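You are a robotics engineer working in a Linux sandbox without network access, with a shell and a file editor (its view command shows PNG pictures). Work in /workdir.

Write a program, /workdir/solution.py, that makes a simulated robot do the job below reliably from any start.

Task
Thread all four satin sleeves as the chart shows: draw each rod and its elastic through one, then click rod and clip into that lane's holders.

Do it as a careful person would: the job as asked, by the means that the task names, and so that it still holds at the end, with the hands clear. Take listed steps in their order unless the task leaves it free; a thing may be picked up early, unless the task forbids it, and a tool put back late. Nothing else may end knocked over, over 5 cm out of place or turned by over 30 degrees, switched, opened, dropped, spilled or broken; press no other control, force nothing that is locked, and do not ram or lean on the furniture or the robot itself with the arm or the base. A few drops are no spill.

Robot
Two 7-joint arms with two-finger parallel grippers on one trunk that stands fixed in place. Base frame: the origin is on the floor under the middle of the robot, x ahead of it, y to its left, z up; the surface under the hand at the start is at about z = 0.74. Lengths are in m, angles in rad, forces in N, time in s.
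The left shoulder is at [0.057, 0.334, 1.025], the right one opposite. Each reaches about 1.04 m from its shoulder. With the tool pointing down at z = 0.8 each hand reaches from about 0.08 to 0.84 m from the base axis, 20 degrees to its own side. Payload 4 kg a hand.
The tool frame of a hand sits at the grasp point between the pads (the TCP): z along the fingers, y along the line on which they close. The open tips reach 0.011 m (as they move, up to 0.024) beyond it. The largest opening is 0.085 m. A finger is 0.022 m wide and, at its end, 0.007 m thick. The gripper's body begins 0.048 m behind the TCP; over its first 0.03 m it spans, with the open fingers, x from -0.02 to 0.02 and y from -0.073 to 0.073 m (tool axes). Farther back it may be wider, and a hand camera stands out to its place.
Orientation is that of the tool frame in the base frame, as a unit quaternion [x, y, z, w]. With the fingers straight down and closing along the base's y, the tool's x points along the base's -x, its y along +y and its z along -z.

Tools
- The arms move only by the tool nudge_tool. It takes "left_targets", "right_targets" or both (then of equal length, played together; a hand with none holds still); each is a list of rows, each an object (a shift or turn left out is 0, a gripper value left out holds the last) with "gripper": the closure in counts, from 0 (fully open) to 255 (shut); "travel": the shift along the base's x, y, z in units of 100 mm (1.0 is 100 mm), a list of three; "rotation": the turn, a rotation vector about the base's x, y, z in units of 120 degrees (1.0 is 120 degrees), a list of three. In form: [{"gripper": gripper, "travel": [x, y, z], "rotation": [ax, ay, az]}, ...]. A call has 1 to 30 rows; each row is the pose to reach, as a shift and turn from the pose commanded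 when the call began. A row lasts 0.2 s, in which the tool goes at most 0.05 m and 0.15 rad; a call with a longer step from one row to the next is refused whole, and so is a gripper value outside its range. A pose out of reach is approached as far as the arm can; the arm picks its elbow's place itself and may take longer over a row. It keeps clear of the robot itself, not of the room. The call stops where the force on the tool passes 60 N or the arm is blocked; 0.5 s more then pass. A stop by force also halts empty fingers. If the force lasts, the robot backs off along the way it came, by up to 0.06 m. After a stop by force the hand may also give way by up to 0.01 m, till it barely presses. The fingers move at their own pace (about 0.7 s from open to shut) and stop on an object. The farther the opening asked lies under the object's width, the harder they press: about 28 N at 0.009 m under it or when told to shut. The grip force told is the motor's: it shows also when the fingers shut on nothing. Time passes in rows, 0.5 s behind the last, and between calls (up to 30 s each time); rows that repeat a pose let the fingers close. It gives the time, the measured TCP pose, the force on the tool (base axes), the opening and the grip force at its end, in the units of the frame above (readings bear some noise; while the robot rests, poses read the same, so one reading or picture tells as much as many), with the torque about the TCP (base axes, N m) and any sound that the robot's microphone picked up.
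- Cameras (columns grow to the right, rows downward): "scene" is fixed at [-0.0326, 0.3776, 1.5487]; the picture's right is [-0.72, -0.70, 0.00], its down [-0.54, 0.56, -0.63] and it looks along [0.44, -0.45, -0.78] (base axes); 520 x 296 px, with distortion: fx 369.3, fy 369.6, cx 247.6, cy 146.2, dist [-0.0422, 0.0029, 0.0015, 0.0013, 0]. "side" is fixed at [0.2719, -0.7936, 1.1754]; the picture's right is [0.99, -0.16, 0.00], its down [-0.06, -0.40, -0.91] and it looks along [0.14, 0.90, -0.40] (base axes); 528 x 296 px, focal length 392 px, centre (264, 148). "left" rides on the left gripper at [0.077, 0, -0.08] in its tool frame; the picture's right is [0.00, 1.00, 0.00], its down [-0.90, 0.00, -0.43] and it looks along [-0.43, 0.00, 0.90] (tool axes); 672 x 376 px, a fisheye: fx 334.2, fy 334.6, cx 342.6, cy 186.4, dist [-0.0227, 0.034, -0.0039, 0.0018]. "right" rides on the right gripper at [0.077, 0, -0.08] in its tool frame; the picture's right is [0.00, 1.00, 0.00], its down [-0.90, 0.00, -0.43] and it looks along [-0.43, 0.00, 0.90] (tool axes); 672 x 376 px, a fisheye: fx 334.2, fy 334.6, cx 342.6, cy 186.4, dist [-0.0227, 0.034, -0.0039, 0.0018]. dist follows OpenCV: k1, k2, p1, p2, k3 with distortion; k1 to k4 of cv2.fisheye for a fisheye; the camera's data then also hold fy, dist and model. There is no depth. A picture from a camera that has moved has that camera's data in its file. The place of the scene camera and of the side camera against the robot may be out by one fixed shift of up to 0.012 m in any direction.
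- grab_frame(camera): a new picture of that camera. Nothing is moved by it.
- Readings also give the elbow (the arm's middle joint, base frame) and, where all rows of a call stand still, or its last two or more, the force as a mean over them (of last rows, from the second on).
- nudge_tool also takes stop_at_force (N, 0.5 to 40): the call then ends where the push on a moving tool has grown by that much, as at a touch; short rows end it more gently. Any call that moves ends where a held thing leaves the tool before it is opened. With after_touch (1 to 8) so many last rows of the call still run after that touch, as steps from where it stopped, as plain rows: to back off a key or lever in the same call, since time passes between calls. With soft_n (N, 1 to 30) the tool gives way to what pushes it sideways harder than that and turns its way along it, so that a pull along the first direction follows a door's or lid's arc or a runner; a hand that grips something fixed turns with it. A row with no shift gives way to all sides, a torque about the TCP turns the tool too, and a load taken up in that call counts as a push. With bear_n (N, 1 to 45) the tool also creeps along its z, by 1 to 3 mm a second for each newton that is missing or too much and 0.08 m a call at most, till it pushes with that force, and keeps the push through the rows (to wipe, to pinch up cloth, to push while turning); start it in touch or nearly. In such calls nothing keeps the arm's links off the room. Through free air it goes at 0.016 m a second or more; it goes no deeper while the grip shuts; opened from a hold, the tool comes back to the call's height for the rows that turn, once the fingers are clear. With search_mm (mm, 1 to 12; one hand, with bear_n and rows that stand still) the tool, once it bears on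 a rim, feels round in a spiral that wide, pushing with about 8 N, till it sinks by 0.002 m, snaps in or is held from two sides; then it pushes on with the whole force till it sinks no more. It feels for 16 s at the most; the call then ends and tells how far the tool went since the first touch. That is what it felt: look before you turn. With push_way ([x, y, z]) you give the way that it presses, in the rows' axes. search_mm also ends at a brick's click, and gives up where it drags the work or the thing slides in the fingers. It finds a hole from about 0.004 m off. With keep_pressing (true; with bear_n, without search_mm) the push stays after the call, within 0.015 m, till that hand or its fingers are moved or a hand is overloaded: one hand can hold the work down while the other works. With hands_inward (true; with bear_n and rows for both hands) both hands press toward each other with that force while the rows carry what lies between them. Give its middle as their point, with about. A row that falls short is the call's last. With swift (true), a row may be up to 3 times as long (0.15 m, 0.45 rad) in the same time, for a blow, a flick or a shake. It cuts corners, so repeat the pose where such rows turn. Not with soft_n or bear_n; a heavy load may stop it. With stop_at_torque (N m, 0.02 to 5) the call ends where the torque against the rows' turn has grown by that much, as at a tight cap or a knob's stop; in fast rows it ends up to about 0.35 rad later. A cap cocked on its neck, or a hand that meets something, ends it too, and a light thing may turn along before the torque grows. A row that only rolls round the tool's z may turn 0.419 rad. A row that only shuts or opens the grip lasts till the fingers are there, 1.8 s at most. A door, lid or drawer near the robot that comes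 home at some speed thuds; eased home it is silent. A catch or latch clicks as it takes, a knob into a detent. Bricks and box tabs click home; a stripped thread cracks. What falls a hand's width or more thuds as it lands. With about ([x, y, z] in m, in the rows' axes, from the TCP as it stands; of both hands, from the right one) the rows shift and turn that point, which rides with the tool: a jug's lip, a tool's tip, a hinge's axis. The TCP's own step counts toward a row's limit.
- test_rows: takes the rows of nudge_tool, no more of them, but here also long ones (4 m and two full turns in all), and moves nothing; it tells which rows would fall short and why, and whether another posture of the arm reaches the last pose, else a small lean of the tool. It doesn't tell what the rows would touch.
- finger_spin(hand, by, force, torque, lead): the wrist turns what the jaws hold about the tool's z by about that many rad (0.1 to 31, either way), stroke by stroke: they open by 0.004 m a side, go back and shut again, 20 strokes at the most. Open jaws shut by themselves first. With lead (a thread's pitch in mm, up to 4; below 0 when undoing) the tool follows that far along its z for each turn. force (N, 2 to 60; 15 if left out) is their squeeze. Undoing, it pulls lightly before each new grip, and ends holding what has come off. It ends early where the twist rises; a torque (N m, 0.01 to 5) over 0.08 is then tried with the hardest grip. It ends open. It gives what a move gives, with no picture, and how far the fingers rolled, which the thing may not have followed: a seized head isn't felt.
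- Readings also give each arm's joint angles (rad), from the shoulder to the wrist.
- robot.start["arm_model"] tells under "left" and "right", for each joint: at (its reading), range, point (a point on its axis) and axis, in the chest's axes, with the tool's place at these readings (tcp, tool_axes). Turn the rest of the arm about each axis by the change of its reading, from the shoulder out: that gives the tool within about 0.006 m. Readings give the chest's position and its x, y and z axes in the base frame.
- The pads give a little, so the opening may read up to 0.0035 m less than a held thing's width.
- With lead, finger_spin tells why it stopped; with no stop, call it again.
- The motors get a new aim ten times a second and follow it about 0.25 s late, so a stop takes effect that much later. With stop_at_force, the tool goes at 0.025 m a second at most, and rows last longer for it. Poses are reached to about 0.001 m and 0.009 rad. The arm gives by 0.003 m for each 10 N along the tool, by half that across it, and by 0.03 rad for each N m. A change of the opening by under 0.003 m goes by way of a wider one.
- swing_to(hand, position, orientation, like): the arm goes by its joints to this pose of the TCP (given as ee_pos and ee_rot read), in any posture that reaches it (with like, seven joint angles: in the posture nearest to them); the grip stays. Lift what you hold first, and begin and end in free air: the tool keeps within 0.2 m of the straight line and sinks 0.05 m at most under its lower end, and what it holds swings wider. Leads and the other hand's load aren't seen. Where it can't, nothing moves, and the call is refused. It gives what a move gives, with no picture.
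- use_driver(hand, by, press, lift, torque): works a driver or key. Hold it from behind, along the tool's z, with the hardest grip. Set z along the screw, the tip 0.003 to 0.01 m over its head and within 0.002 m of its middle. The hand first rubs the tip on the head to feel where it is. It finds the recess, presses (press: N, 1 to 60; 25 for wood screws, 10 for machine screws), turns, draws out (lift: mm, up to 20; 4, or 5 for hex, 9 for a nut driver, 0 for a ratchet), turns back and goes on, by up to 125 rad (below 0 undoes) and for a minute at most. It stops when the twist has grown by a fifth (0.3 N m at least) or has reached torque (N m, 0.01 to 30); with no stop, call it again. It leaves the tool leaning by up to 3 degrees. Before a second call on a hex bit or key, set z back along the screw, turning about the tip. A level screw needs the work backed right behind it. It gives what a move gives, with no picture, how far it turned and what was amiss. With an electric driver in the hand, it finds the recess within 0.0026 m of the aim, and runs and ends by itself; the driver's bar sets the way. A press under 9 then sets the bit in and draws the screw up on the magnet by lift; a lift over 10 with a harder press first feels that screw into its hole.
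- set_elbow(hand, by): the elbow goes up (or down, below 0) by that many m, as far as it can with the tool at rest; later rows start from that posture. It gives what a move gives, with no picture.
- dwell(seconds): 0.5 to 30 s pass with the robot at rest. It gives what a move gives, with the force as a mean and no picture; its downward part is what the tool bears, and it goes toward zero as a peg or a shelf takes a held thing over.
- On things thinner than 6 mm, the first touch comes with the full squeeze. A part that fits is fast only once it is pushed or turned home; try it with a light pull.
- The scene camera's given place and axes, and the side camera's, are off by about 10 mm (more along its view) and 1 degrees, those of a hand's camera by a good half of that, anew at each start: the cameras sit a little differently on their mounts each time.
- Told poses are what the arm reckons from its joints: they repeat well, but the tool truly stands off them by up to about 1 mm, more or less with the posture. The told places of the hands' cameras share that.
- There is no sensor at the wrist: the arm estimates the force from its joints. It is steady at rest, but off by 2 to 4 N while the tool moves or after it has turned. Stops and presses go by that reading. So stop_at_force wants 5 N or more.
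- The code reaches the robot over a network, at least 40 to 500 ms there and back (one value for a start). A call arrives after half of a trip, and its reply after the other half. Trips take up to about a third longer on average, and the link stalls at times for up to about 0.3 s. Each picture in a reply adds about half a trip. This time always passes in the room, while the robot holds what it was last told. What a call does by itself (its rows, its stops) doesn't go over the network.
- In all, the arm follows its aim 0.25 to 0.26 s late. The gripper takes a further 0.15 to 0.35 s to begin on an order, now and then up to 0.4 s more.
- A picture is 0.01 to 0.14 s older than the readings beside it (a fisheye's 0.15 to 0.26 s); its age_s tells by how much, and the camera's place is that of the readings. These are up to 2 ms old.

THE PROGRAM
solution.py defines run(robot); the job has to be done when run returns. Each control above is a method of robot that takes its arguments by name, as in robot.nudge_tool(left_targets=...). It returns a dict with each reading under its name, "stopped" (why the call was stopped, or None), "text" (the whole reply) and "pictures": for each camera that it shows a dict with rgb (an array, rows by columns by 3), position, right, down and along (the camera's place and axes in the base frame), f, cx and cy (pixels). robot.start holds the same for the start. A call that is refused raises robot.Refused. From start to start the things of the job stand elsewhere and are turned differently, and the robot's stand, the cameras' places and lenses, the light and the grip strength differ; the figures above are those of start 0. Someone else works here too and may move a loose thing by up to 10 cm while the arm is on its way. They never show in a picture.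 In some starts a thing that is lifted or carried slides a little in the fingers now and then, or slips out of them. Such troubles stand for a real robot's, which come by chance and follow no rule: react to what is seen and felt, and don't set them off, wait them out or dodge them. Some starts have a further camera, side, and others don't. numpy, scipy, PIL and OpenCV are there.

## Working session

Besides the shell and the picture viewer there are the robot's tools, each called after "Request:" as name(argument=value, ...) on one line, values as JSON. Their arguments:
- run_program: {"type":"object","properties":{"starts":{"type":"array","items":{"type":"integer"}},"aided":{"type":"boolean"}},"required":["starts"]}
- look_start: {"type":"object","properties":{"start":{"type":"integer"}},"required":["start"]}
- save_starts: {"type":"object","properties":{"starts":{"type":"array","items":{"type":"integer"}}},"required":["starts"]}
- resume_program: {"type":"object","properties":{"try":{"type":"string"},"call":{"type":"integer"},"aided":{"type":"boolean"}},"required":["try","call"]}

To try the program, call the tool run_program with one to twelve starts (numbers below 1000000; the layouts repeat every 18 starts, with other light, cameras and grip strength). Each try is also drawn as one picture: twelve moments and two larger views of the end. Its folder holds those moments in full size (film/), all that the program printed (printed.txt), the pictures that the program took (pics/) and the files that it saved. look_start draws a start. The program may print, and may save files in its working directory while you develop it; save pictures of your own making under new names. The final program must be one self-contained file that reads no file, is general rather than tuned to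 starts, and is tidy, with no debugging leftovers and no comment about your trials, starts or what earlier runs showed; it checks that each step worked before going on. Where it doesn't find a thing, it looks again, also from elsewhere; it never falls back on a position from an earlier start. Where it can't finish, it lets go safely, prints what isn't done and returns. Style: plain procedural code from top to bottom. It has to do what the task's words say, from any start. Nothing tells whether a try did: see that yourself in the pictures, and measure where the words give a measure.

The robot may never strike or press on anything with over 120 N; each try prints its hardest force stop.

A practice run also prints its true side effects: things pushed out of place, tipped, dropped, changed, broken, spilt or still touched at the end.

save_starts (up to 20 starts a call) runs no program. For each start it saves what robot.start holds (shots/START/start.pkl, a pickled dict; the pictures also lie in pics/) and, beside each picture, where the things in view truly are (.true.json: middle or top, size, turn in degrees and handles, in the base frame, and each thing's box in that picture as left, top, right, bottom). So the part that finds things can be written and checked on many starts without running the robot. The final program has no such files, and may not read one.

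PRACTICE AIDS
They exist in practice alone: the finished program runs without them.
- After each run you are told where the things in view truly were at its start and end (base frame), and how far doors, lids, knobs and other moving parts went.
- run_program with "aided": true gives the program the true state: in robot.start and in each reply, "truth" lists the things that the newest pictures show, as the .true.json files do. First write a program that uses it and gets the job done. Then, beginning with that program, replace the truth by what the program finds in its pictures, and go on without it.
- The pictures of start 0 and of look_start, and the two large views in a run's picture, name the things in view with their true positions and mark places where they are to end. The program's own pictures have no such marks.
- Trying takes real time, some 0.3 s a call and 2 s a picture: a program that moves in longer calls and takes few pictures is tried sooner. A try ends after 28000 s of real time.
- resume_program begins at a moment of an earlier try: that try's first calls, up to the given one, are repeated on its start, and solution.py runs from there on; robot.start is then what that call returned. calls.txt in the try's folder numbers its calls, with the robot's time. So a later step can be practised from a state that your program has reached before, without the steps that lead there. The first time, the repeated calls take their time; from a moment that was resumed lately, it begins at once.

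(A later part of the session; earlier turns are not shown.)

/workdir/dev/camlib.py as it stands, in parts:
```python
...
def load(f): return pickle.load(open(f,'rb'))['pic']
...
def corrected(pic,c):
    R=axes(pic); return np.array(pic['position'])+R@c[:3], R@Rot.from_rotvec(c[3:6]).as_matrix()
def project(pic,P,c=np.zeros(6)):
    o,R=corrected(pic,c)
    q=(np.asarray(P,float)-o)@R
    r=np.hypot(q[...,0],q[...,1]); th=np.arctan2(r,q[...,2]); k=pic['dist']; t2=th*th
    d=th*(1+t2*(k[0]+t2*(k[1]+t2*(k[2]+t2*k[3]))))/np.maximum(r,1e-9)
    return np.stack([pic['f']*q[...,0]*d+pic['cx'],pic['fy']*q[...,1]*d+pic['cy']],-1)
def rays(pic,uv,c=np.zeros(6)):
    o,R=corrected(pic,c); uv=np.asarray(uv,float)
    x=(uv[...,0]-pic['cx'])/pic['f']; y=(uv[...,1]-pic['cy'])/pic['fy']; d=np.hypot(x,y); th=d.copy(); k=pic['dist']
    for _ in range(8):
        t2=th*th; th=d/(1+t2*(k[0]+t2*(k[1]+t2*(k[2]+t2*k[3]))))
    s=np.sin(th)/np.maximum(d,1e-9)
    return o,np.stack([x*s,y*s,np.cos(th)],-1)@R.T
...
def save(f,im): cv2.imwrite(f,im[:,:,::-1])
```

View /workdir/v/a.png

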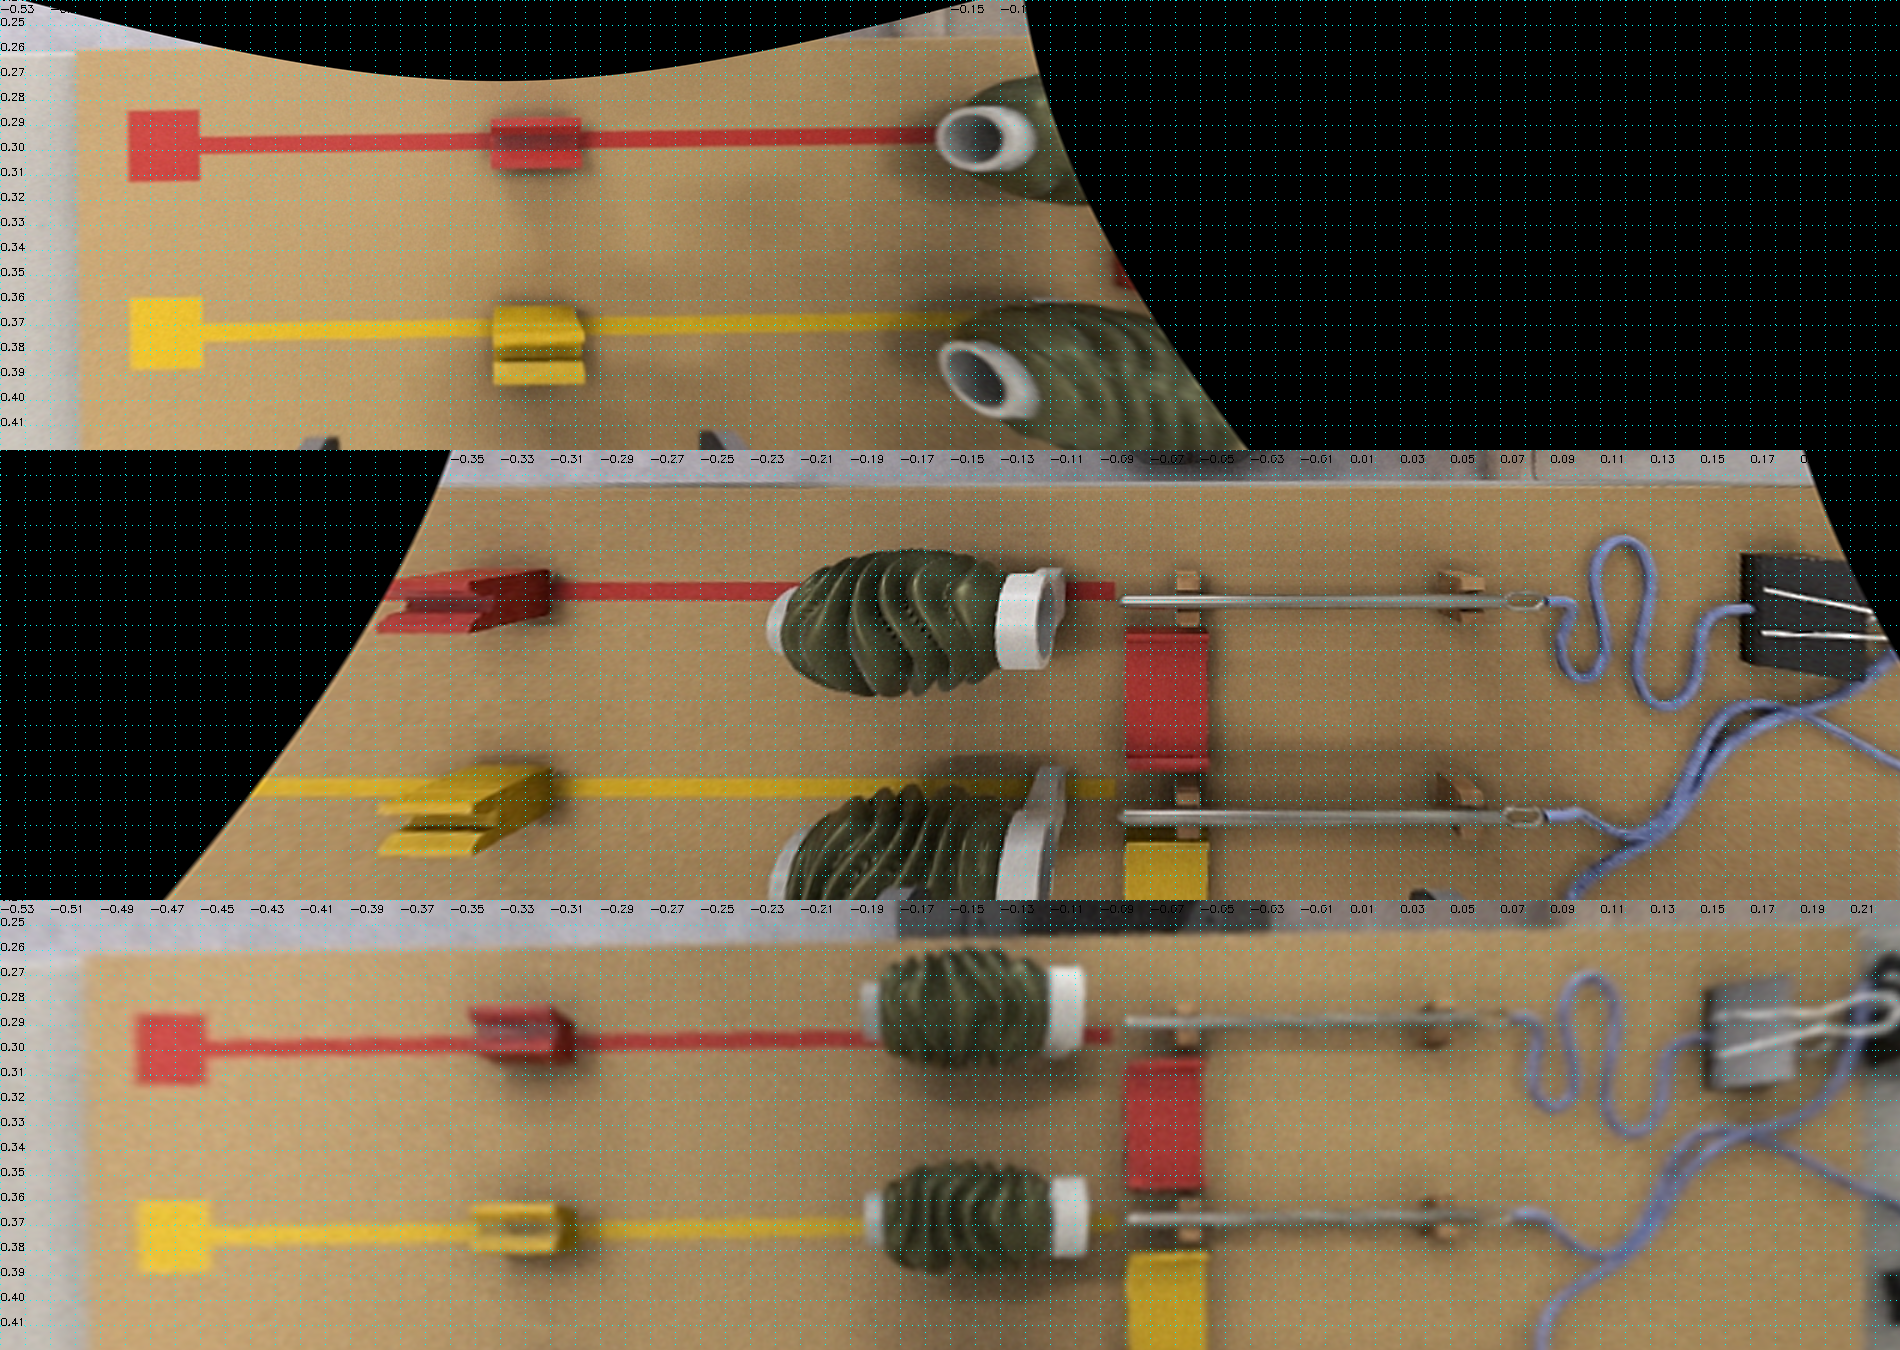

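```bash
cd /workdir; cat > dev/fitlib.py <<'EOF'
from camlib import *
from scipy.spatial import ConvexHull
from scipy.optimize import least_squares
from scipy.ndimage import map_coordinates
def box(u0,u1,v0,v1,w0,w1): return np.array([[u,v,w] for u in (u0,u1) for v in (v0,v1) for w in (w0,w1)])
def prism(prof,v0,v1): return np.array([[u,v,w] for u,w in prof for v in (v0,v1)])
def cyl(u,w,r,v0,v1,n=16): return prism([(u+r*np.cos(a),w+r*np.sin(a)) for a in np.arange(n)*2*np.pi/n],v0,v1)
G=dict(sw=0.0035,sv0=-0.312,sv1=0.054,sq=0.014,sqv=-0.326,
 rhv=-0.18,rhl=0.016,rhw=0.009,rhb=0.018,rht=0.028,rhg=0.003,rhc=0.003,rho=0.009,
 chu=0.038,chv=0.076,chl=0.016,chw=0.026,chb=0.004,cht=0.009,chg=0.021,
 tw=0.04,tv0=0.036,tv1=0.022,tr=0.014,tv2=-0.044,tr2=0.0105,bu=0.1675,bv=0.36)
def model(g):
    parts=[('board',box(-g['bu'],g['bu'],-g['bv'],g['bv'],-0.012,0))]
    for k,col in enumerate(['red','yellow','blue','white']):
        u=-0.127+0.076*k
        parts.append((col,box(u-g['sw'],u+g['sw'],g['sqv'],g['sv1'],0,0.0002)))
        parts.append((col,box(u-g['sq'],u+g['sq'],g['sqv']-g['sq'],g['sqv']+g['sq'],0,0.0002)))
        v0,v1=g['rhv']-g['rhl'],g['rhv']+g['rhl']
        parts.append((col,box(u-g['rhw'],u+g['rhw'],v0,v1,0,g['rhb'])))
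        for s in (-1,1):
            parts.append((col,prism([(u+s*g['rhg'],g['rhb']),(u+s*g['rhw'],g['rhb']),(u+s*g['rho'],g['rht']),(u+s*(g['rhg']+g['rhc']),g['rht']),(u+s*g['rhg'],g['rht']-g['rhc'])],v0,v1)))
        c=u+g['chu']; v0,v1=g['chv']-g['chl'],g['chv']+g['chl']
        parts.append((col,box(c-g['chw'],c+g['chw'],v0,v1,0,g['chb'])))
        for s in (-1,1): parts.append((col,box(c+s*g['chg'],c+s*g['chw'],v0,v1,0,g['cht'])))
        parts.append(('tube',cyl(u,g['tw'],g['tr'],g['tv1'],g['tv0'])))
        parts.append(('tube',cyl(u,g['tw'],g['tr2'],g['tv2'],g['tv1'])))
        parts.append(('post',box(u-0.008,u+0.008,g['tv1'],g['tv0'],0,g['tw']-0.01)))
        parts.append(('other',np.vstack([cyl(u,g['tw'],0.023,g['tv2']+0.022,g['tv1']-0.014),cyl(u,g['tw'],0.015,g['tv2']+0.006,g['tv1'])])))
        for v in (0.084,0.186): parts.append(('other',box(u-0.009,u+0.009,v-0.004,v+0.004,0,0.018)))
        parts.append(('other',cyl(u,0.0145,0.003,0.06,0.21,6)))
    return parts
def toworld(P,j):
    c,s=np.cos(j[3]),np.sin(j[3]); return P@np.array([[c,s,0],[-s,c,0],[0,0,1]])+j[:3]
def first_hit(o,d,hulls):
    best=np.full(len(d),np.inf); lab=np.full(len(d),-1)
    for i,eq in enumerate(hulls):
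        den=d@eq[:,:3].T; num=-(eq[:,:3]@o+eq[:,3]); t=num/np.where(np.abs(den)<1e-12,1e-12,den)
        t0=np.where(den<0,t,0).max(1); t1=np.where(den>=0,t,np.inf).min(1)
        h=(t0<=t1)&(t0<best); best[h]=t0[h]; lab[h]=i
    return lab,best
def edges(pic,c,j,parts,use,step=0.004):
    o,R=corrected(pic,c); W=[toworld(v,j) for _,v in parts]; hulls=[ConvexHull(v).equations for v in W]
    out=[]
    for i,(name,_) in enumerate(parts):
        if name not in use: continue
        V=W[i]; D=V-o; m=np.array([0,0,-1.0]); q=D[:,:2]/(-D[:,2:3])
        h=ConvexHull(q).vertices
        for a,b in zip(h,np.roll(h,-1)):
            L=np.linalg.norm(V[a]-V[b])
            if L<0.002: continue
            n=max(1,int(L/(step if L<0.05 else 2.5*step)))
            for t in (np.arange(n)+0.5)/n: out.append((i,a,b,t))
    E=np.array(out); I=E[:,:3].astype(int)
    A=np.array([W[i][a] for i,a,b in I]);B=np.array([W[i][b] for i,a,b in I]); P=A+(B-A)*E[:,3:]
    uv=project(pic,P,c); T=project(pic,P+(B-A)*1e-3,c)-uv; T/=np.linalg.norm(T,axis=1)[:,None]; n=np.c_[T[:,1],-T[:,0]]
    ok=(uv[:,0]>6)&(uv[:,0]<665)&(uv[:,1]>6)&(uv[:,1]<369)&((P-o)@R[:,2]>0.02)
    ok&=~((uv[:,1]>245)&(np.abs(uv[:,0]-342)>95)&(np.abs(uv[:,0]-342)<170+(uv[:,1]-245)*1.1))
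    E,I,uv,n=E[ok],I[ok],uv[ok],n[ok]
    names=np.array([p[0] for p in parts]+['none'])
    li=first_hit(*rays(pic,uv-0.5*n,c),hulls)[0]; lo=first_hit(*rays(pic,uv+0.7*n,c),hulls)[0]; lo2=first_hit(*rays(pic,uv+3*n,c),hulls)[0]
    own=names[I[:,0]]
    want=np.where(own=='board','none','board')
    ok=(names[li]==own)&(names[lo]==want)&(names[lo2]==want)
    return E[ok],uv[ok],n[ok],own[ok]
def feature(rgb,name):
    L=np.log(cv2.GaussianBlur(rgb.astype(np.float32),(0,0),0.7)+8); r,g,b=L[...,0],L[...,1],L[...,2]
    return {'red':r-g,'yellow':(g-b)*0.8,'blue':(b-r)*0.6,'white':(b-r)*1.5,'tube':(b-r)*1.5,'board':(r-b)*1.2}[name]
def measure(pic,uv,n,own,reach):
    s=np.arange(-reach-3,reach+3.01,0.5); out=np.full(len(uv),np.nan); rgb=pic['rgb'].astype(np.float32)
    for name in set(own):
        m=np.where(own==name)[0]; X=uv[m,None,:]+s[None,:,None]*n[m,None,:]
        F=map_coordinates(feature(pic['rgb'],name),[X[...,1],X[...,0]],order=1,mode='nearest')
        C=np.stack([map_coordinates(rgb[...,k],[X[...,1],X[...,0]],order=1,mode='nearest') for k in range(3)],-1)
        D=F[:,2:-10]*0+F[:,3:-9]-F[:,9:-3]; k=D.argmax(1)
        for r,(i,kk) in enumerate(zip(m,k)):
            if D[r,kk]<0.25: continue
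            seg=C[r,kk+1:kk+12]; d=seg[0]-seg[-1]; f=np.clip((seg-seg[-1])@d/(d@d+1e-6),0,1)
            out[i]=s[kk+1]+0.5*(f.sum()-0.5)
    return out
def points(E,parts):
    I=E[:,:3].astype(int); off=np.cumsum([0]+[len(v) for _,v in parts]); V=np.vstack([v for _,v in parts])
    A=V[off[I[:,0]]+I[:,1]];B=V[off[I[:,0]]+I[:,2]]; return A+(B-A)*E[:,3:]
def draw(pic,c,j,parts,sc=2.5,skip=('other',)):
    im=cv2.resize(pic['rgb'],None,fx=sc,fy=sc,interpolation=cv2.INTER_CUBIC)
    for name,v in parts:
        if name in skip: continue
        for p in project(pic,toworld(v,j),c):
            if abs(p[0])<2000 and abs(p[1])<2000: cv2.circle(im,(int(round((p[0]+.5)*sc-.5)),int(round((p[1]+.5)*sc-.5))),2,(0,255,0),-1)
    return im
EOF
cat > /tmp/t.py <<'EOF'
import sys,glob; sys.path.insert(0,'dev')
from fitlib import *
files=sorted(glob.glob('runs/003_start0/*.pkl')+glob.glob('runs/004_start0/*.pkl'))
pics=[load(f) for f in files]; hand=[0 if f.split('/')[-1][0] in 'ac' else 1 for f in files]
g=dict(G); j=np.array([0.419,-0.146,0.752,0]); cs=np.zeros((2,6))
for it,reach in enumerate([12,8,5,4,3,3,2,2]):
    free=[] if it<2 else [k for k in G if k not in('rhg','rhc','chg','rhb','tv1')]
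    parts=model(g); obs=[]
    for p,h in zip(pics,hand):
        E,uv,n,own=edges(p,cs[h],j,parts,('red','yellow','blue','white','board','tube'))
        d=measure(p,uv,n,own,reach); ok=np.isfinite(d); obs.append((E[ok],(uv+d[:,None]*n)[ok],n[ok]))
    def un(x):
        gg=dict(g); gg.update(zip(free,x[16:])); return x[:4],x[4:16].reshape(2,6),gg
    def res(x,split=False):
        jj,cc,gg=un(x); pp=model(gg)
        r=[((project(p,toworld(points(E,pp),jj),cc[h])-t)*n).sum(1) for p,h,(E,t,n) in zip(pics,hand,obs)]
        if split: return r
        return np.concatenate(r+[(x[16:]-[G[k] for k in free])*200])
    x0=np.r_[j,cs.ravel(),[g[k] for k in free]]
    sol=least_squares(res,x0,loss='cauchy',f_scale=max(0.5,reach/5),x_scale=1e-3,max_nfev=12)
    j,cs,g=un(sol.x); print(it,len(sol.fun),np.median(np.abs(sol.fun)),j.round(4),(cs*1000).round(1))
print({k:round(float(v),4) for k,v in g.items()})
print([(f[-6:-4],len(r),round(float(np.median(np.abs(r))),2)) for f,r in zip(files,res(sol.x,True))])
pickle.dump((j,cs,g),open('dev/cal0.pk','wb'))
EOF
time python3 /tmp/t.py
```

```text
0 0 nan [ 0.419 -0.146  0.752  0.   ] [[0. 0. 0. 0. 0. 0.]
 [0. 0. 0. 0. 0. 0.]]
1 0 nan [ 0.419 -0.146  0.752  0.   ] [[0. 0. 0. 0. 0. 0.]
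 [0. 0. 0. 0. 0. 0.]]
2 23 0.0 [ 0.419 -0.146  0.752  0.   ] [[0. 0. 0. 0. 0. 0.]
 [0. 0. 0. 0. 0. 0.]]
3 23 0.0 [ 0.419 -0.146  0.752  0.   ] [[0. 0. 0. 0. 0. 0.]
 [0. 0. 0. 0. 0. 0.]]
4 23 0.0 [ 0.419 -0.146  0.752  0.   ] [[0. 0. 0. 0. 0. 0.]
 [0. 0. 0. 0. 0. 0.]]
5 23 0.0 [ 0.419 -0.146  0.752  0.   ] [[0. 0. 0. 0. 0. 0.]
 [0. 0. 0. 0. 0. 0.]]
6 23 0.0 [ 0.419 -0.146  0.752  0.   ] [[0. 0. 0. 0. 0. 0.]
 [0. 0. 0. 0. 0. 0.]]
7 23 0.0 [ 0.419 -0.146  0.752  0.   ] [[0. 0. 0. 0. 0. 0.]
 [0. 0. 0. 0. 0. 0.]]
{'sw': 0.0035, 'sv0': -0.312, 'sv1': 0.054, 'sq': 0.014, 'sqv': -0.326, 'rhv': -0.18, 'rhl': 0.016, 'rhw': 0.009, 'rhb': 0.018, 'rht': 0.028, 'rhg': 0.003, 'rhc': 0.003, 'rho': 0.009, 'chu': 0.038, 'chv': 0.076, 'chl': 0.016, 'chw': 0.026, 'chb': 0.004, 'cht': 0.009, 'chg': 0.021, 'tw': 0.04, 'tv0': 0.036, 'tv1': 0.022, 'tr': 0.014, 'tv2': -0.044, 'tr2': 0.0105, 'bu': 0.1675, 'bv': 0.36}
[('a0', 0, nan), ('a1', 0, nan), ('a2', 0, nan), ('a3', 0, nan), ('a4', 0, nan), ('a5', 0, nan), ('a6', 0, nan), ('a7', 0, nan), ('b0', 0, nan), ('b1', 0, nan), ('b2', 0, nan), ('b3', 0, nan), ('b4', 0, nan), ('c0', 0, nan), ('c1', 0, nan), ('c2', 0, nan), ('c3', 0, nan), ('c4', 0, nan), ('c5', 0, nan), ('c6', 0, nan), ('c7', 0, nan), ('c8', 0, nan), ('c9', 0, nan), ('d0', 0, nan), ('d1', 0, nan), ('d2', 0, nan), ('d3', 0, nan), ('d4', 0, nan)]
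numpy/_core/fromnumeric.py:3860: RuntimeWarning: Mean of empty slice.
  return _methods._mean(a, axis=axis, dtype=dtype,
numpy/_core/_methods.py:144: RuntimeWarning: invalid value encountered in scalar divide
  ret = ret.dtype.type(ret / rcount)

real	0m9.649s
user	0m9.649s
sys	0m0.122s
```

```bash
cd /workdir; sed -i 's/n=np.c_\[T\[:,1\],-T\[:,0\]\]/n=np.c_[-T[:,1],T[:,0]]/' dev/fitlib.py; time python3 /tmp/t.py; cp /tmp/t.py dev/measure_jig.py; cat > /tmp/t2.py <<'EOF'
import sys,glob; sys.path.insert(0,'dev')
from fitlib import *
j,cs,g=pickle.load(open('dev/cal0.pk','rb')); parts=model(g)
def crop(f,h,b,sc=5):
    im=draw(load(f),cs[h],j,parts,sc); return im[int(b[1]*sc):int(b[3]*sc),int(b[0]*sc):int(b[2]*sc)]
a=crop('runs/004_start0/c3.pkl',0,(230,190,610,340)); b=crop('runs/004_start0/d1.pkl',1,(100,50,480,200))
save('v/a.png',np.vstack([a,b]))
EOF
python3 /tmp/t2.py
```

```text
0 6674 0.676437889566903 [ 4.187e-01 -1.433e-01  7.518e-01  7.000e-04] [[-2.1 -7.2  4.5 -5.8 -4.2 -2.9]
 [-3.8 -2.9 -4.4 -0.3 -0.2 13.8]]
1 7382 0.6580517601479561 [ 4.186e-01 -1.427e-01  7.518e-01  6.000e-04] [[-2.4 -8.   4.7 -7.8 -3.3 -3.4]
 [-4.2 -3.4 -4.6 -2.2  0.8 14.2]]
2 7192 0.32313171457240386 [ 0.4186 -0.1449  0.7523  0.001 ] [[-2.1 -7.4  5.2 -8.1 -5.1 -2.2]
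 [-3.7 -3.1 -4.8 -2.1 -0.7 13.5]]
3 8291 0.3238005983485988 [ 0.4186 -0.145   0.7524  0.001 ] [[-2.2 -7.5  5.1 -8.5 -4.9 -2.3]
 [-3.7 -3.  -4.9 -1.8 -0.7 13.5]]
4 8249 0.31490790405180347 [ 0.4186 -0.145   0.7523  0.001 ] [[-2.3 -7.6  5.1 -8.7 -4.8 -2.2]
 [-3.7 -3.  -4.9 -1.9 -0.7 13.4]]
5 8237 0.3130929098289724 [ 0.4186 -0.1449  0.7523  0.001 ] [[-2.3 -7.5  5.1 -8.6 -4.8 -2.2]
 [-3.7 -3.  -4.9 -1.9 -0.7 13.4]]
6 8228 0.30734272763259496 [ 0.4186 -0.1449  0.7523  0.001 ] [[-2.3 -7.6  5.1 -8.7 -4.7 -2.2]
 [-3.7 -3.  -4.9 -2.  -0.7 13.4]]
7 8234 0.3083827676457027 [ 0.4186 -0.1449  0.7523  0.001 ] [[-2.3 -7.6  5.1 -8.7 -4.7 -2.2]
 [-3.7 -3.  -4.8 -2.  -0.7 13.4]]
{'sw': 0.0034, 'sv0': -0.312, 'sv1': 0.058, 'sq': 0.0143, 'sqv': -0.3242, 'rhv': -0.1755, 'rhl': 0.0159, 'rhw': 0.0085, 'rhb': 0.018, 'rht': 0.0218, 'rhg': 0.003, 'rhc': 0.003, 'rho': 0.009, 'chu': 0.0381, 'chv': 0.0774, 'chl': 0.0151, 'chw': 0.0246, 'chb': 0.0058, 'cht': 0.0098, 'chg': 0.021, 'tw': 0.0357, 'tv0': 0.04, 'tv1': 0.022, 'tr': 0.0143, 'tv2': -0.0384, 'tr2': 0.0101, 'bu': 0.1668, 'bv': 0.3596}
[('a0', 444, 0.35), ('a1', 479, 0.25), ('a2', 194, 0.22), ('a3', 152, 0.48), ('a4', 180, 0.51), ('a5', 167, 0.27), ('a6', 140, 0.32), ('a7', 188, 0.45), ('b0', 364, 0.19), ('b1', 283, 0.32), ('b2', 280, 0.25), ('b3', 429, 0.35), ('b4', 631, 0.24), ('c0', 396, 0.16), ('c1', 456, 0.95), ('c2', 491, 0.34), ('c3', 158, 0.26), ('c4', 151, 0.53), ('c5', 251, 0.51), ('c6', 137, 0.2), ('c7', 153, 0.44), ('c8', 49, 0.67), ('c9', 32, 1.28), ('d0', 392, 0.34), ('d1', 295, 0.33), ('d2', 293, 0.24), ('d3', 524, 0.23), ('d4', 502, 0.27)]
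real	0m19.505s
user	0m23.547s
sys	0m0.798s
```

View /workdir/v/a.png

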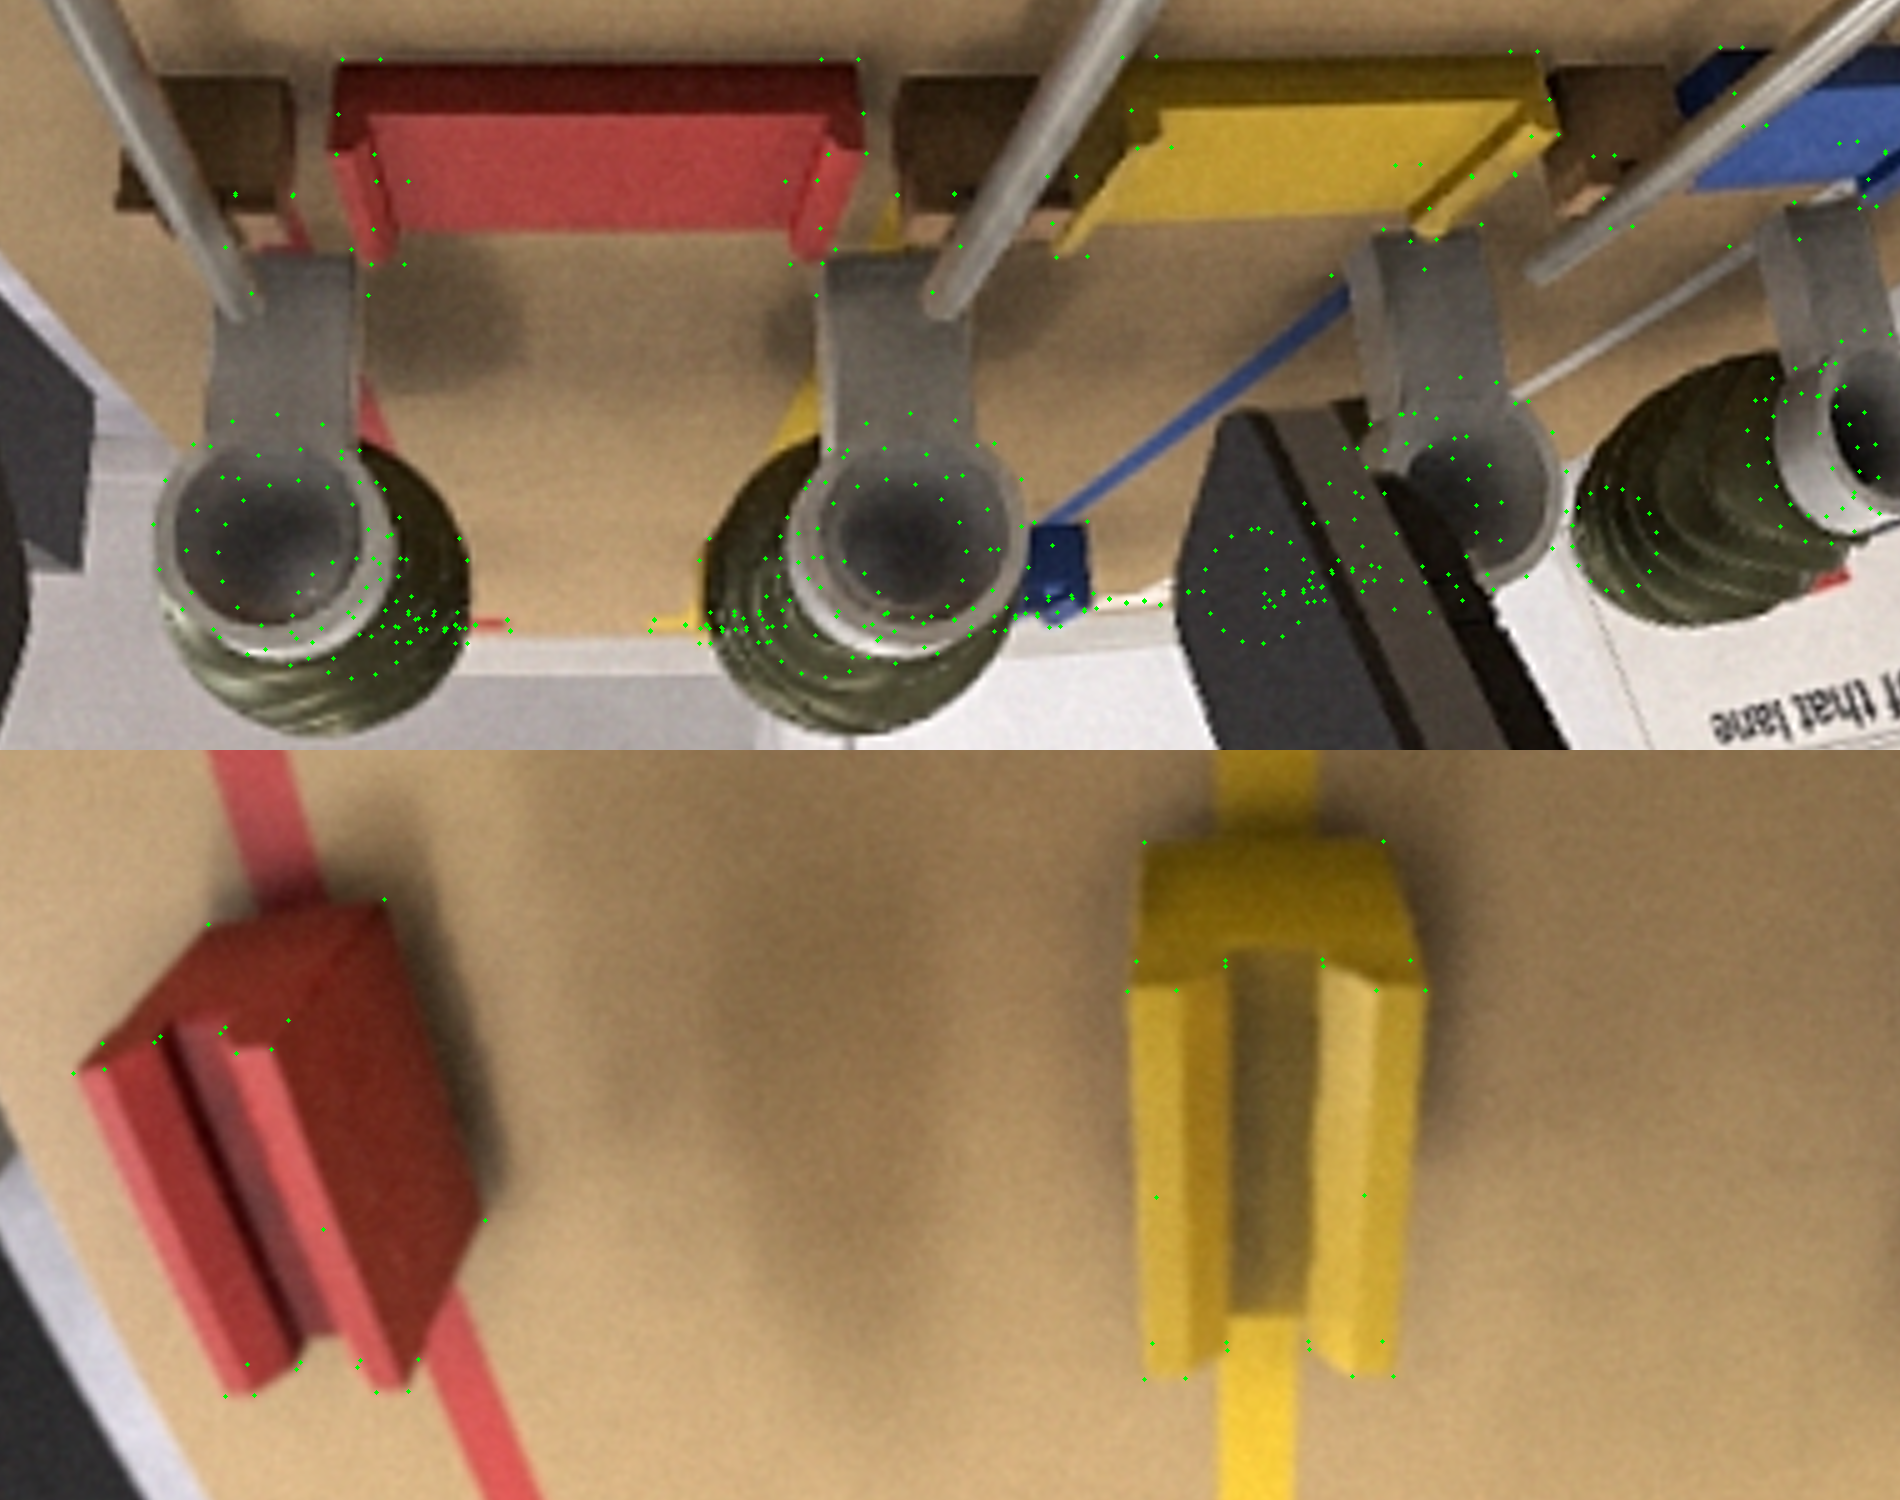

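```bash
cd /workdir; cat > dev/base1.py <<'EOF'
import numpy as np, cv2, pickle, time
from scipy.spatial.transform import Rotation as Rot
S = {}
SH={'left':np.array([0.057,0.334]),'right':np.array([0.057,-0.334])}
def orient(a):
    return Rot.from_euler('z',a[0],degrees=True)*Rot.from_quat([0,1,0,0])*Rot.from_euler('YX',a[1:3],degrees=True)
def sync(h,o):
    p=np.array(o[h+'_ee_pos'],float); R=Rot.from_quat(o[h+'_ee_rot'])
    z,y,x=(Rot.from_quat([0,1,0,0]).inv()*R).as_euler('ZYX',degrees=True)
    az=np.degrees(np.arctan2(*(p[:2]-SH[h])[::-1])); q7=np.degrees(o[h+'_joint angles'][6])
    want=az+(180-q7)*(1 if h=='left' else -1)
    yaw=-z+360*np.round((want+z)/360)
    S[h]=np.r_[p,yaw,y,x]
def setup(robot):
    S['robot']=robot; S['last']=robot.start
    for h in SH: sync(h,robot.start)
def counts(w): return int(np.clip(round(255*(1-w/0.085)),0,255))
def say(tag,h):
    o=S['last']; extra=[l for l in o['text'].split('\n') if not l.startswith(('left_','right_','chest','time_s')) and 'allow a turn' not in l]
    print(tag,o['time_s'],o[h+'_ee_pos'],'F',o[h+'_ft_force'],'w',o[h+'_width'],o[h+'_grasp_force'],'elb',o[h+'_elbow'],'q7',o[h+'_joint angles'][6],extra)
def move(h,p=None,yaw=None,pitch=None,roll=None,grip=None,step=0.04,turn=0.14,hold=0,d=None,tag='',**kw):
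    a=S[h].copy(); b=a.copy()
    if p is not None: b[:3]=p
    if d is not None: b[:3]+=d
    for i,v in ((3,yaw),(4,pitch),(5,roll)):
        if v is not None: b[i]=v
    n=max(1,int(np.ceil(max(np.linalg.norm((b-a)[:3])/step,np.radians(np.linalg.norm((b-a)[3:]))/turn))))
    poses=[a+(b-a)*(i+1)/n for i in range(n)]+[b]*hold
    while poses:
        k=20 if abs(b[3]-a[3])>150 else 30
        part,poses=poses[:k],poses[k:]; c=S[h]; rows=[]
        for q in part:
            r={'travel':list((q-c)[:3]*10),'rotation':list((orient(q[3:])*orient(c[3:]).inv()).as_rotvec()/np.radians(120))}
            if grip is not None: r['gripper']=int(grip)
            rows.append(r)
        o=S['robot'].nudge_tool(**{h+'_targets':rows},**kw); S['last']=o; S[h]=part[-1]
        if o['stopped']:
            sync(h,o); break
    say(tag,h)
    return o
def snap(h,name):
    o=S['robot'].grab_frame(camera=h); pic=o['pictures'][h]
    pickle.dump({'pic':pic,'truth':o.get('truth'),'last':{k:v for k,v in S['last'].items() if k!='pictures'}},open(f'{name}.pkl','wb'))
    if o.get('truth'):
        t=o['truth']; t=t['things'] if isinstance(t,dict) else t
        print('   ',name,[(x['name'][-4:],x['centre'],x.get('yaw'),x.get('tilt')) for x in t if x['name'] in('jig rod','stop clip')])
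    return pic
EOF
cat dev/base1.py > solution.py; cat >> solution.py <<'EOF'
def run(robot):
    setup(robot)
    J=np.array([0.4186,-0.1452,0.7523])
    L=J+[-0.127,0,0]
    move('right',[0.38,-0.40,1.0],yaw=-90,pitch=0,roll=0)
    move('left',[0.36,0.10,0.95],yaw=90,pitch=0,roll=0,grip=counts(0.03))
    move('left',L+[0,0.168,0.07])
    move('left',L+[0,0.168,0.028],hold=1); snap('left','e0')
    move('left',grip=255,hold=2,tag='close'); snap('left','e1')
    move('left',d=[0,0,0.025],step=0.01)
    move('left',L+[0,0.160,0.028+0.021],step=0.01,hold=1)
    move('right',L+[0.12,-0.05,0.12],yaw=-180,pitch=0,hold=2); snap('right','e2')
    move('right',[0.38,-0.40,0.95],yaw=-90)
    move('left',L+[0,0.054,0.049],step=0.01,stop_at_force=8,tag='insert');snap('left','e3')
    move('left',grip=counts(0.025),hold=2,tag='open')
    move('left',d=[0,0,0.08])
    move('left',[0.38,0.2,0.92],hold=1);snap('left','e4')
    move('right',L+[0,-0.053,0.12],grip=counts(0.03),hold=1);snap('right','e5')
    move('right',L+[0,-0.053,0.044],step=0.02,hold=1);snap('right','e6')
    move('right',grip=255,hold=2,tag='close')
    move('left',[0.38,0.1,0.92],yaw=0,hold=1)
    for i in range(4):
        move('right',d=[0,-0.039,0],step=0.01,tag='pull'); snap('left',f'f{i}')
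    snap('right','e7')
    move('right',d=[0,0,-0.012],step=0.004,tag='down');snap('right','e8')
    for i in range(6):
        move('right',d=[0,0,-0.0025],step=0.002,hold=2,tag='press')
    snap('right','e9')
    move('right',grip=counts(0.025),hold=2,tag='open')
    move('right',d=[0,0,0.08],hold=1);snap('right','f9')
EOF
```

```text
(no output)
```

Request:
run_program(starts=[0], aided=true)

```text
start 0: the program ran to its end; ended at 68 s after 45 calls; force stops 1, the hardest at 60 N; side effects: none; picture: runs/005_start0/film.png
truly, at the start (base frame, m): elastic cord middle [0.305, 0.106, 0.755]; stop clip middle [0.298, 0.175, 0.771], turned -90.0 degrees; jig rod middle [0.292, -0.011, 0.766], turned -90.0 degrees; elastic cord middle [0.361, 0.16, 0.753]; stop clip middle [0.412, 0.257, 0.759], turned -169.0 degrees; jig rod middle [0.368, -0.011, 0.766], turned -90.0 degrees; elastic cord middle [0.361, 0.141, 0.757]; stop clip middle [0.295, 0.238, 0.765], turned -129.0 degrees; jig rod middle [0.444, -0.009, 0.767], turned -90.0 degrees; elastic cord middle [0.581, 0.102, 0.754]; stop clip middle [0.605, 0.121, 0.766], turned -1.0 degrees; jig rod middle [0.52, -0.011, 0.766], turned -90.0 degrees; threading jig middle [0.419, -0.146, 0.773], turned -90.0 degrees; threading chart middle [0.647, -0.13, 0.886], turned -90.0 degrees
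truly, at the end (base frame, m): elastic cord middle [0.293, -0.086, 0.768]; stop clip middle [0.294, 0.058, 0.771], turned -89.0 degrees; jig rod middle [0.291, -0.28, 0.779], turned -90.0 degrees; elastic cord middle [0.359, 0.149, 0.753]; stop clip middle [0.412, 0.257, 0.759], turned -169.0 degrees; jig rod middle [0.364, -0.036, 0.766], turned -88.0 degrees; elastic cord middle [0.357, 0.129, 0.755]; stop clip middle [0.292, 0.227, 0.759], turned -130.0 degrees; jig rod middle [0.439, -0.032, 0.766], turned -88.0 degrees; elastic cord middle [0.577, 0.09, 0.752]; stop clip middle [0.605, 0.112, 0.765], turned 19.0 degrees; jig rod middle [0.515, -0.031, 0.766], turned -88.0 degrees; threading jig middle [0.419, -0.169, 0.773], turned -88.0 degrees; threading chart middle [0.647, -0.13, 0.886], turned -90.0 degrees
88.0, 0)]
down 52.9 [0.2912, -0.3532, 0.7979] F [-4.0, 3.8, 44.9] w 0.0053 25.2 elb [0.2179, -0.382, 1.411] q7 1.33 []
    e8 [('clip', [0.294, 0.058, 0.771], -89.0, 0), (' rod', [0.291, -0.28, 0.785], -90.0, 23), ('clip', [0.412, 0.257, 0.759], -169.0, 0), (' rod', [0.364, -0.036, 0.766], -88.0, 0), ('clip', [0.292, 0.227, 0.759], -130.0, 0), (' rod', [0.439, -0.032, 0.766], -88.0, 0), ('clip', [0.605, 0.112, 0.765], 19.0, 14), (' rod', [0.515, -0.031, 0.766], -88.0, 0)]
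press 54.9 [0.2912, -0.3532, 0.7978] F [-5.2, 4.3, 54.8] w 0.0053 24.6 elb [0.2179, -0.383, 1.4109] q7 1.328 []
press 56.2 [0.2923, -0.3538, 0.7983] F [-0.4, 3.5, 5.6] w 0.0053 25.2 elb [0.217, -0.3819, 1.412] q7 1.325 ['stops so far: 1, the hardest at 60 N', 'stopped in row 3 (right hand): the force on the tool passed its limit at 60 N (the readings are from after the stop); the commanded pose is now the measured one']
press 57.8 [0.2923, -0.3538, 0.7981] F [-1.9, 2.5, 14.2] w 0.0053 25.0 elb [0.217, -0.3819, 1.412] q7 1.323 ['stops so far: 1, the hardest at 60 N']
press 59.4 [0.2923, -0.3538, 0.7981] F [-1.6, 2.0, 24.0] w 0.0053 24.8 elb [0.217, -0.383, 1.4121] q7 1.323 ['stops so far: 1, the hardest at 60 N']
press 61.0 [0.2923, -0.3538, 0.798] F [-1.6, 2.7, 31.2] w 0.0053 24.8 elb [0.217, -0.383, 1.4121] q7 1.321 ['stops so far: 1, the hardest at 60 N']
press 62.6 [0.2922, -0.3538, 0.798] F [-3.3, 1.8, 40.6] w 0.0053 25.2 elb [0.217, -0.383, 1.4121] q7 1.319 ['stops so far: 1, the hardest at 60 N']
    e9 [('clip', [0.294, 0.058, 0.771], -89.0, 0), (' rod', [0.292, -0.28, 0.785], -90.0, 23), ('clip', [0.412, 0.257, 0.759], -169.0, 0), (' rod', [0.364, -0.036, 0.766], -88.0, 0), ('clip', [0.292, 0.227, 0.759], -130.0, 0), (' rod', [0.439, -0.032, 0.766], -88.0, 0), ('clip', [0.605, 0.112, 0.765], 19.0, 14), (' rod', [0.515, -0.031, 0.766], -88.0, 0)]
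open 66.0 [0.2924, -0.3539, 0.7983] F [-0.1, 3.0, 3.6] w 0.0248 0.2 elb [0.2158, -0.3831, 1.4119] q7 1.319 ['stops so far: 1, the hardest at 60 N']
 67.3 [0.2914, -0.3539, 0.8668] F [-0.2, 2.8, 2.4] w 0.0248 0.1 elb [0.1189, -0.371, 1.439] q7 1.531 ['stops so far: 1, the hardest at 60 N']
    f9 [('clip', [0.294, 0.058, 0.771], -89.0, 0), (' rod', [0.291, -0.28, 0.779], -90.0, 6), ('clip', [0.412, 0.257, 0.759], -169.0, 0), (' rod', [0.364, -0.036, 0.766], -88.0, 0), ('clip', [0.292, 0.227, 0.759], -130.0, 0), (' rod', [0.439, -0.032, 0.766], -88.0, 0), ('clip', [0.605, 0.112, 0.765], 19.0, 14), (' rod', [0.515, -0.031, 0.766], -88.0, 0)]
```

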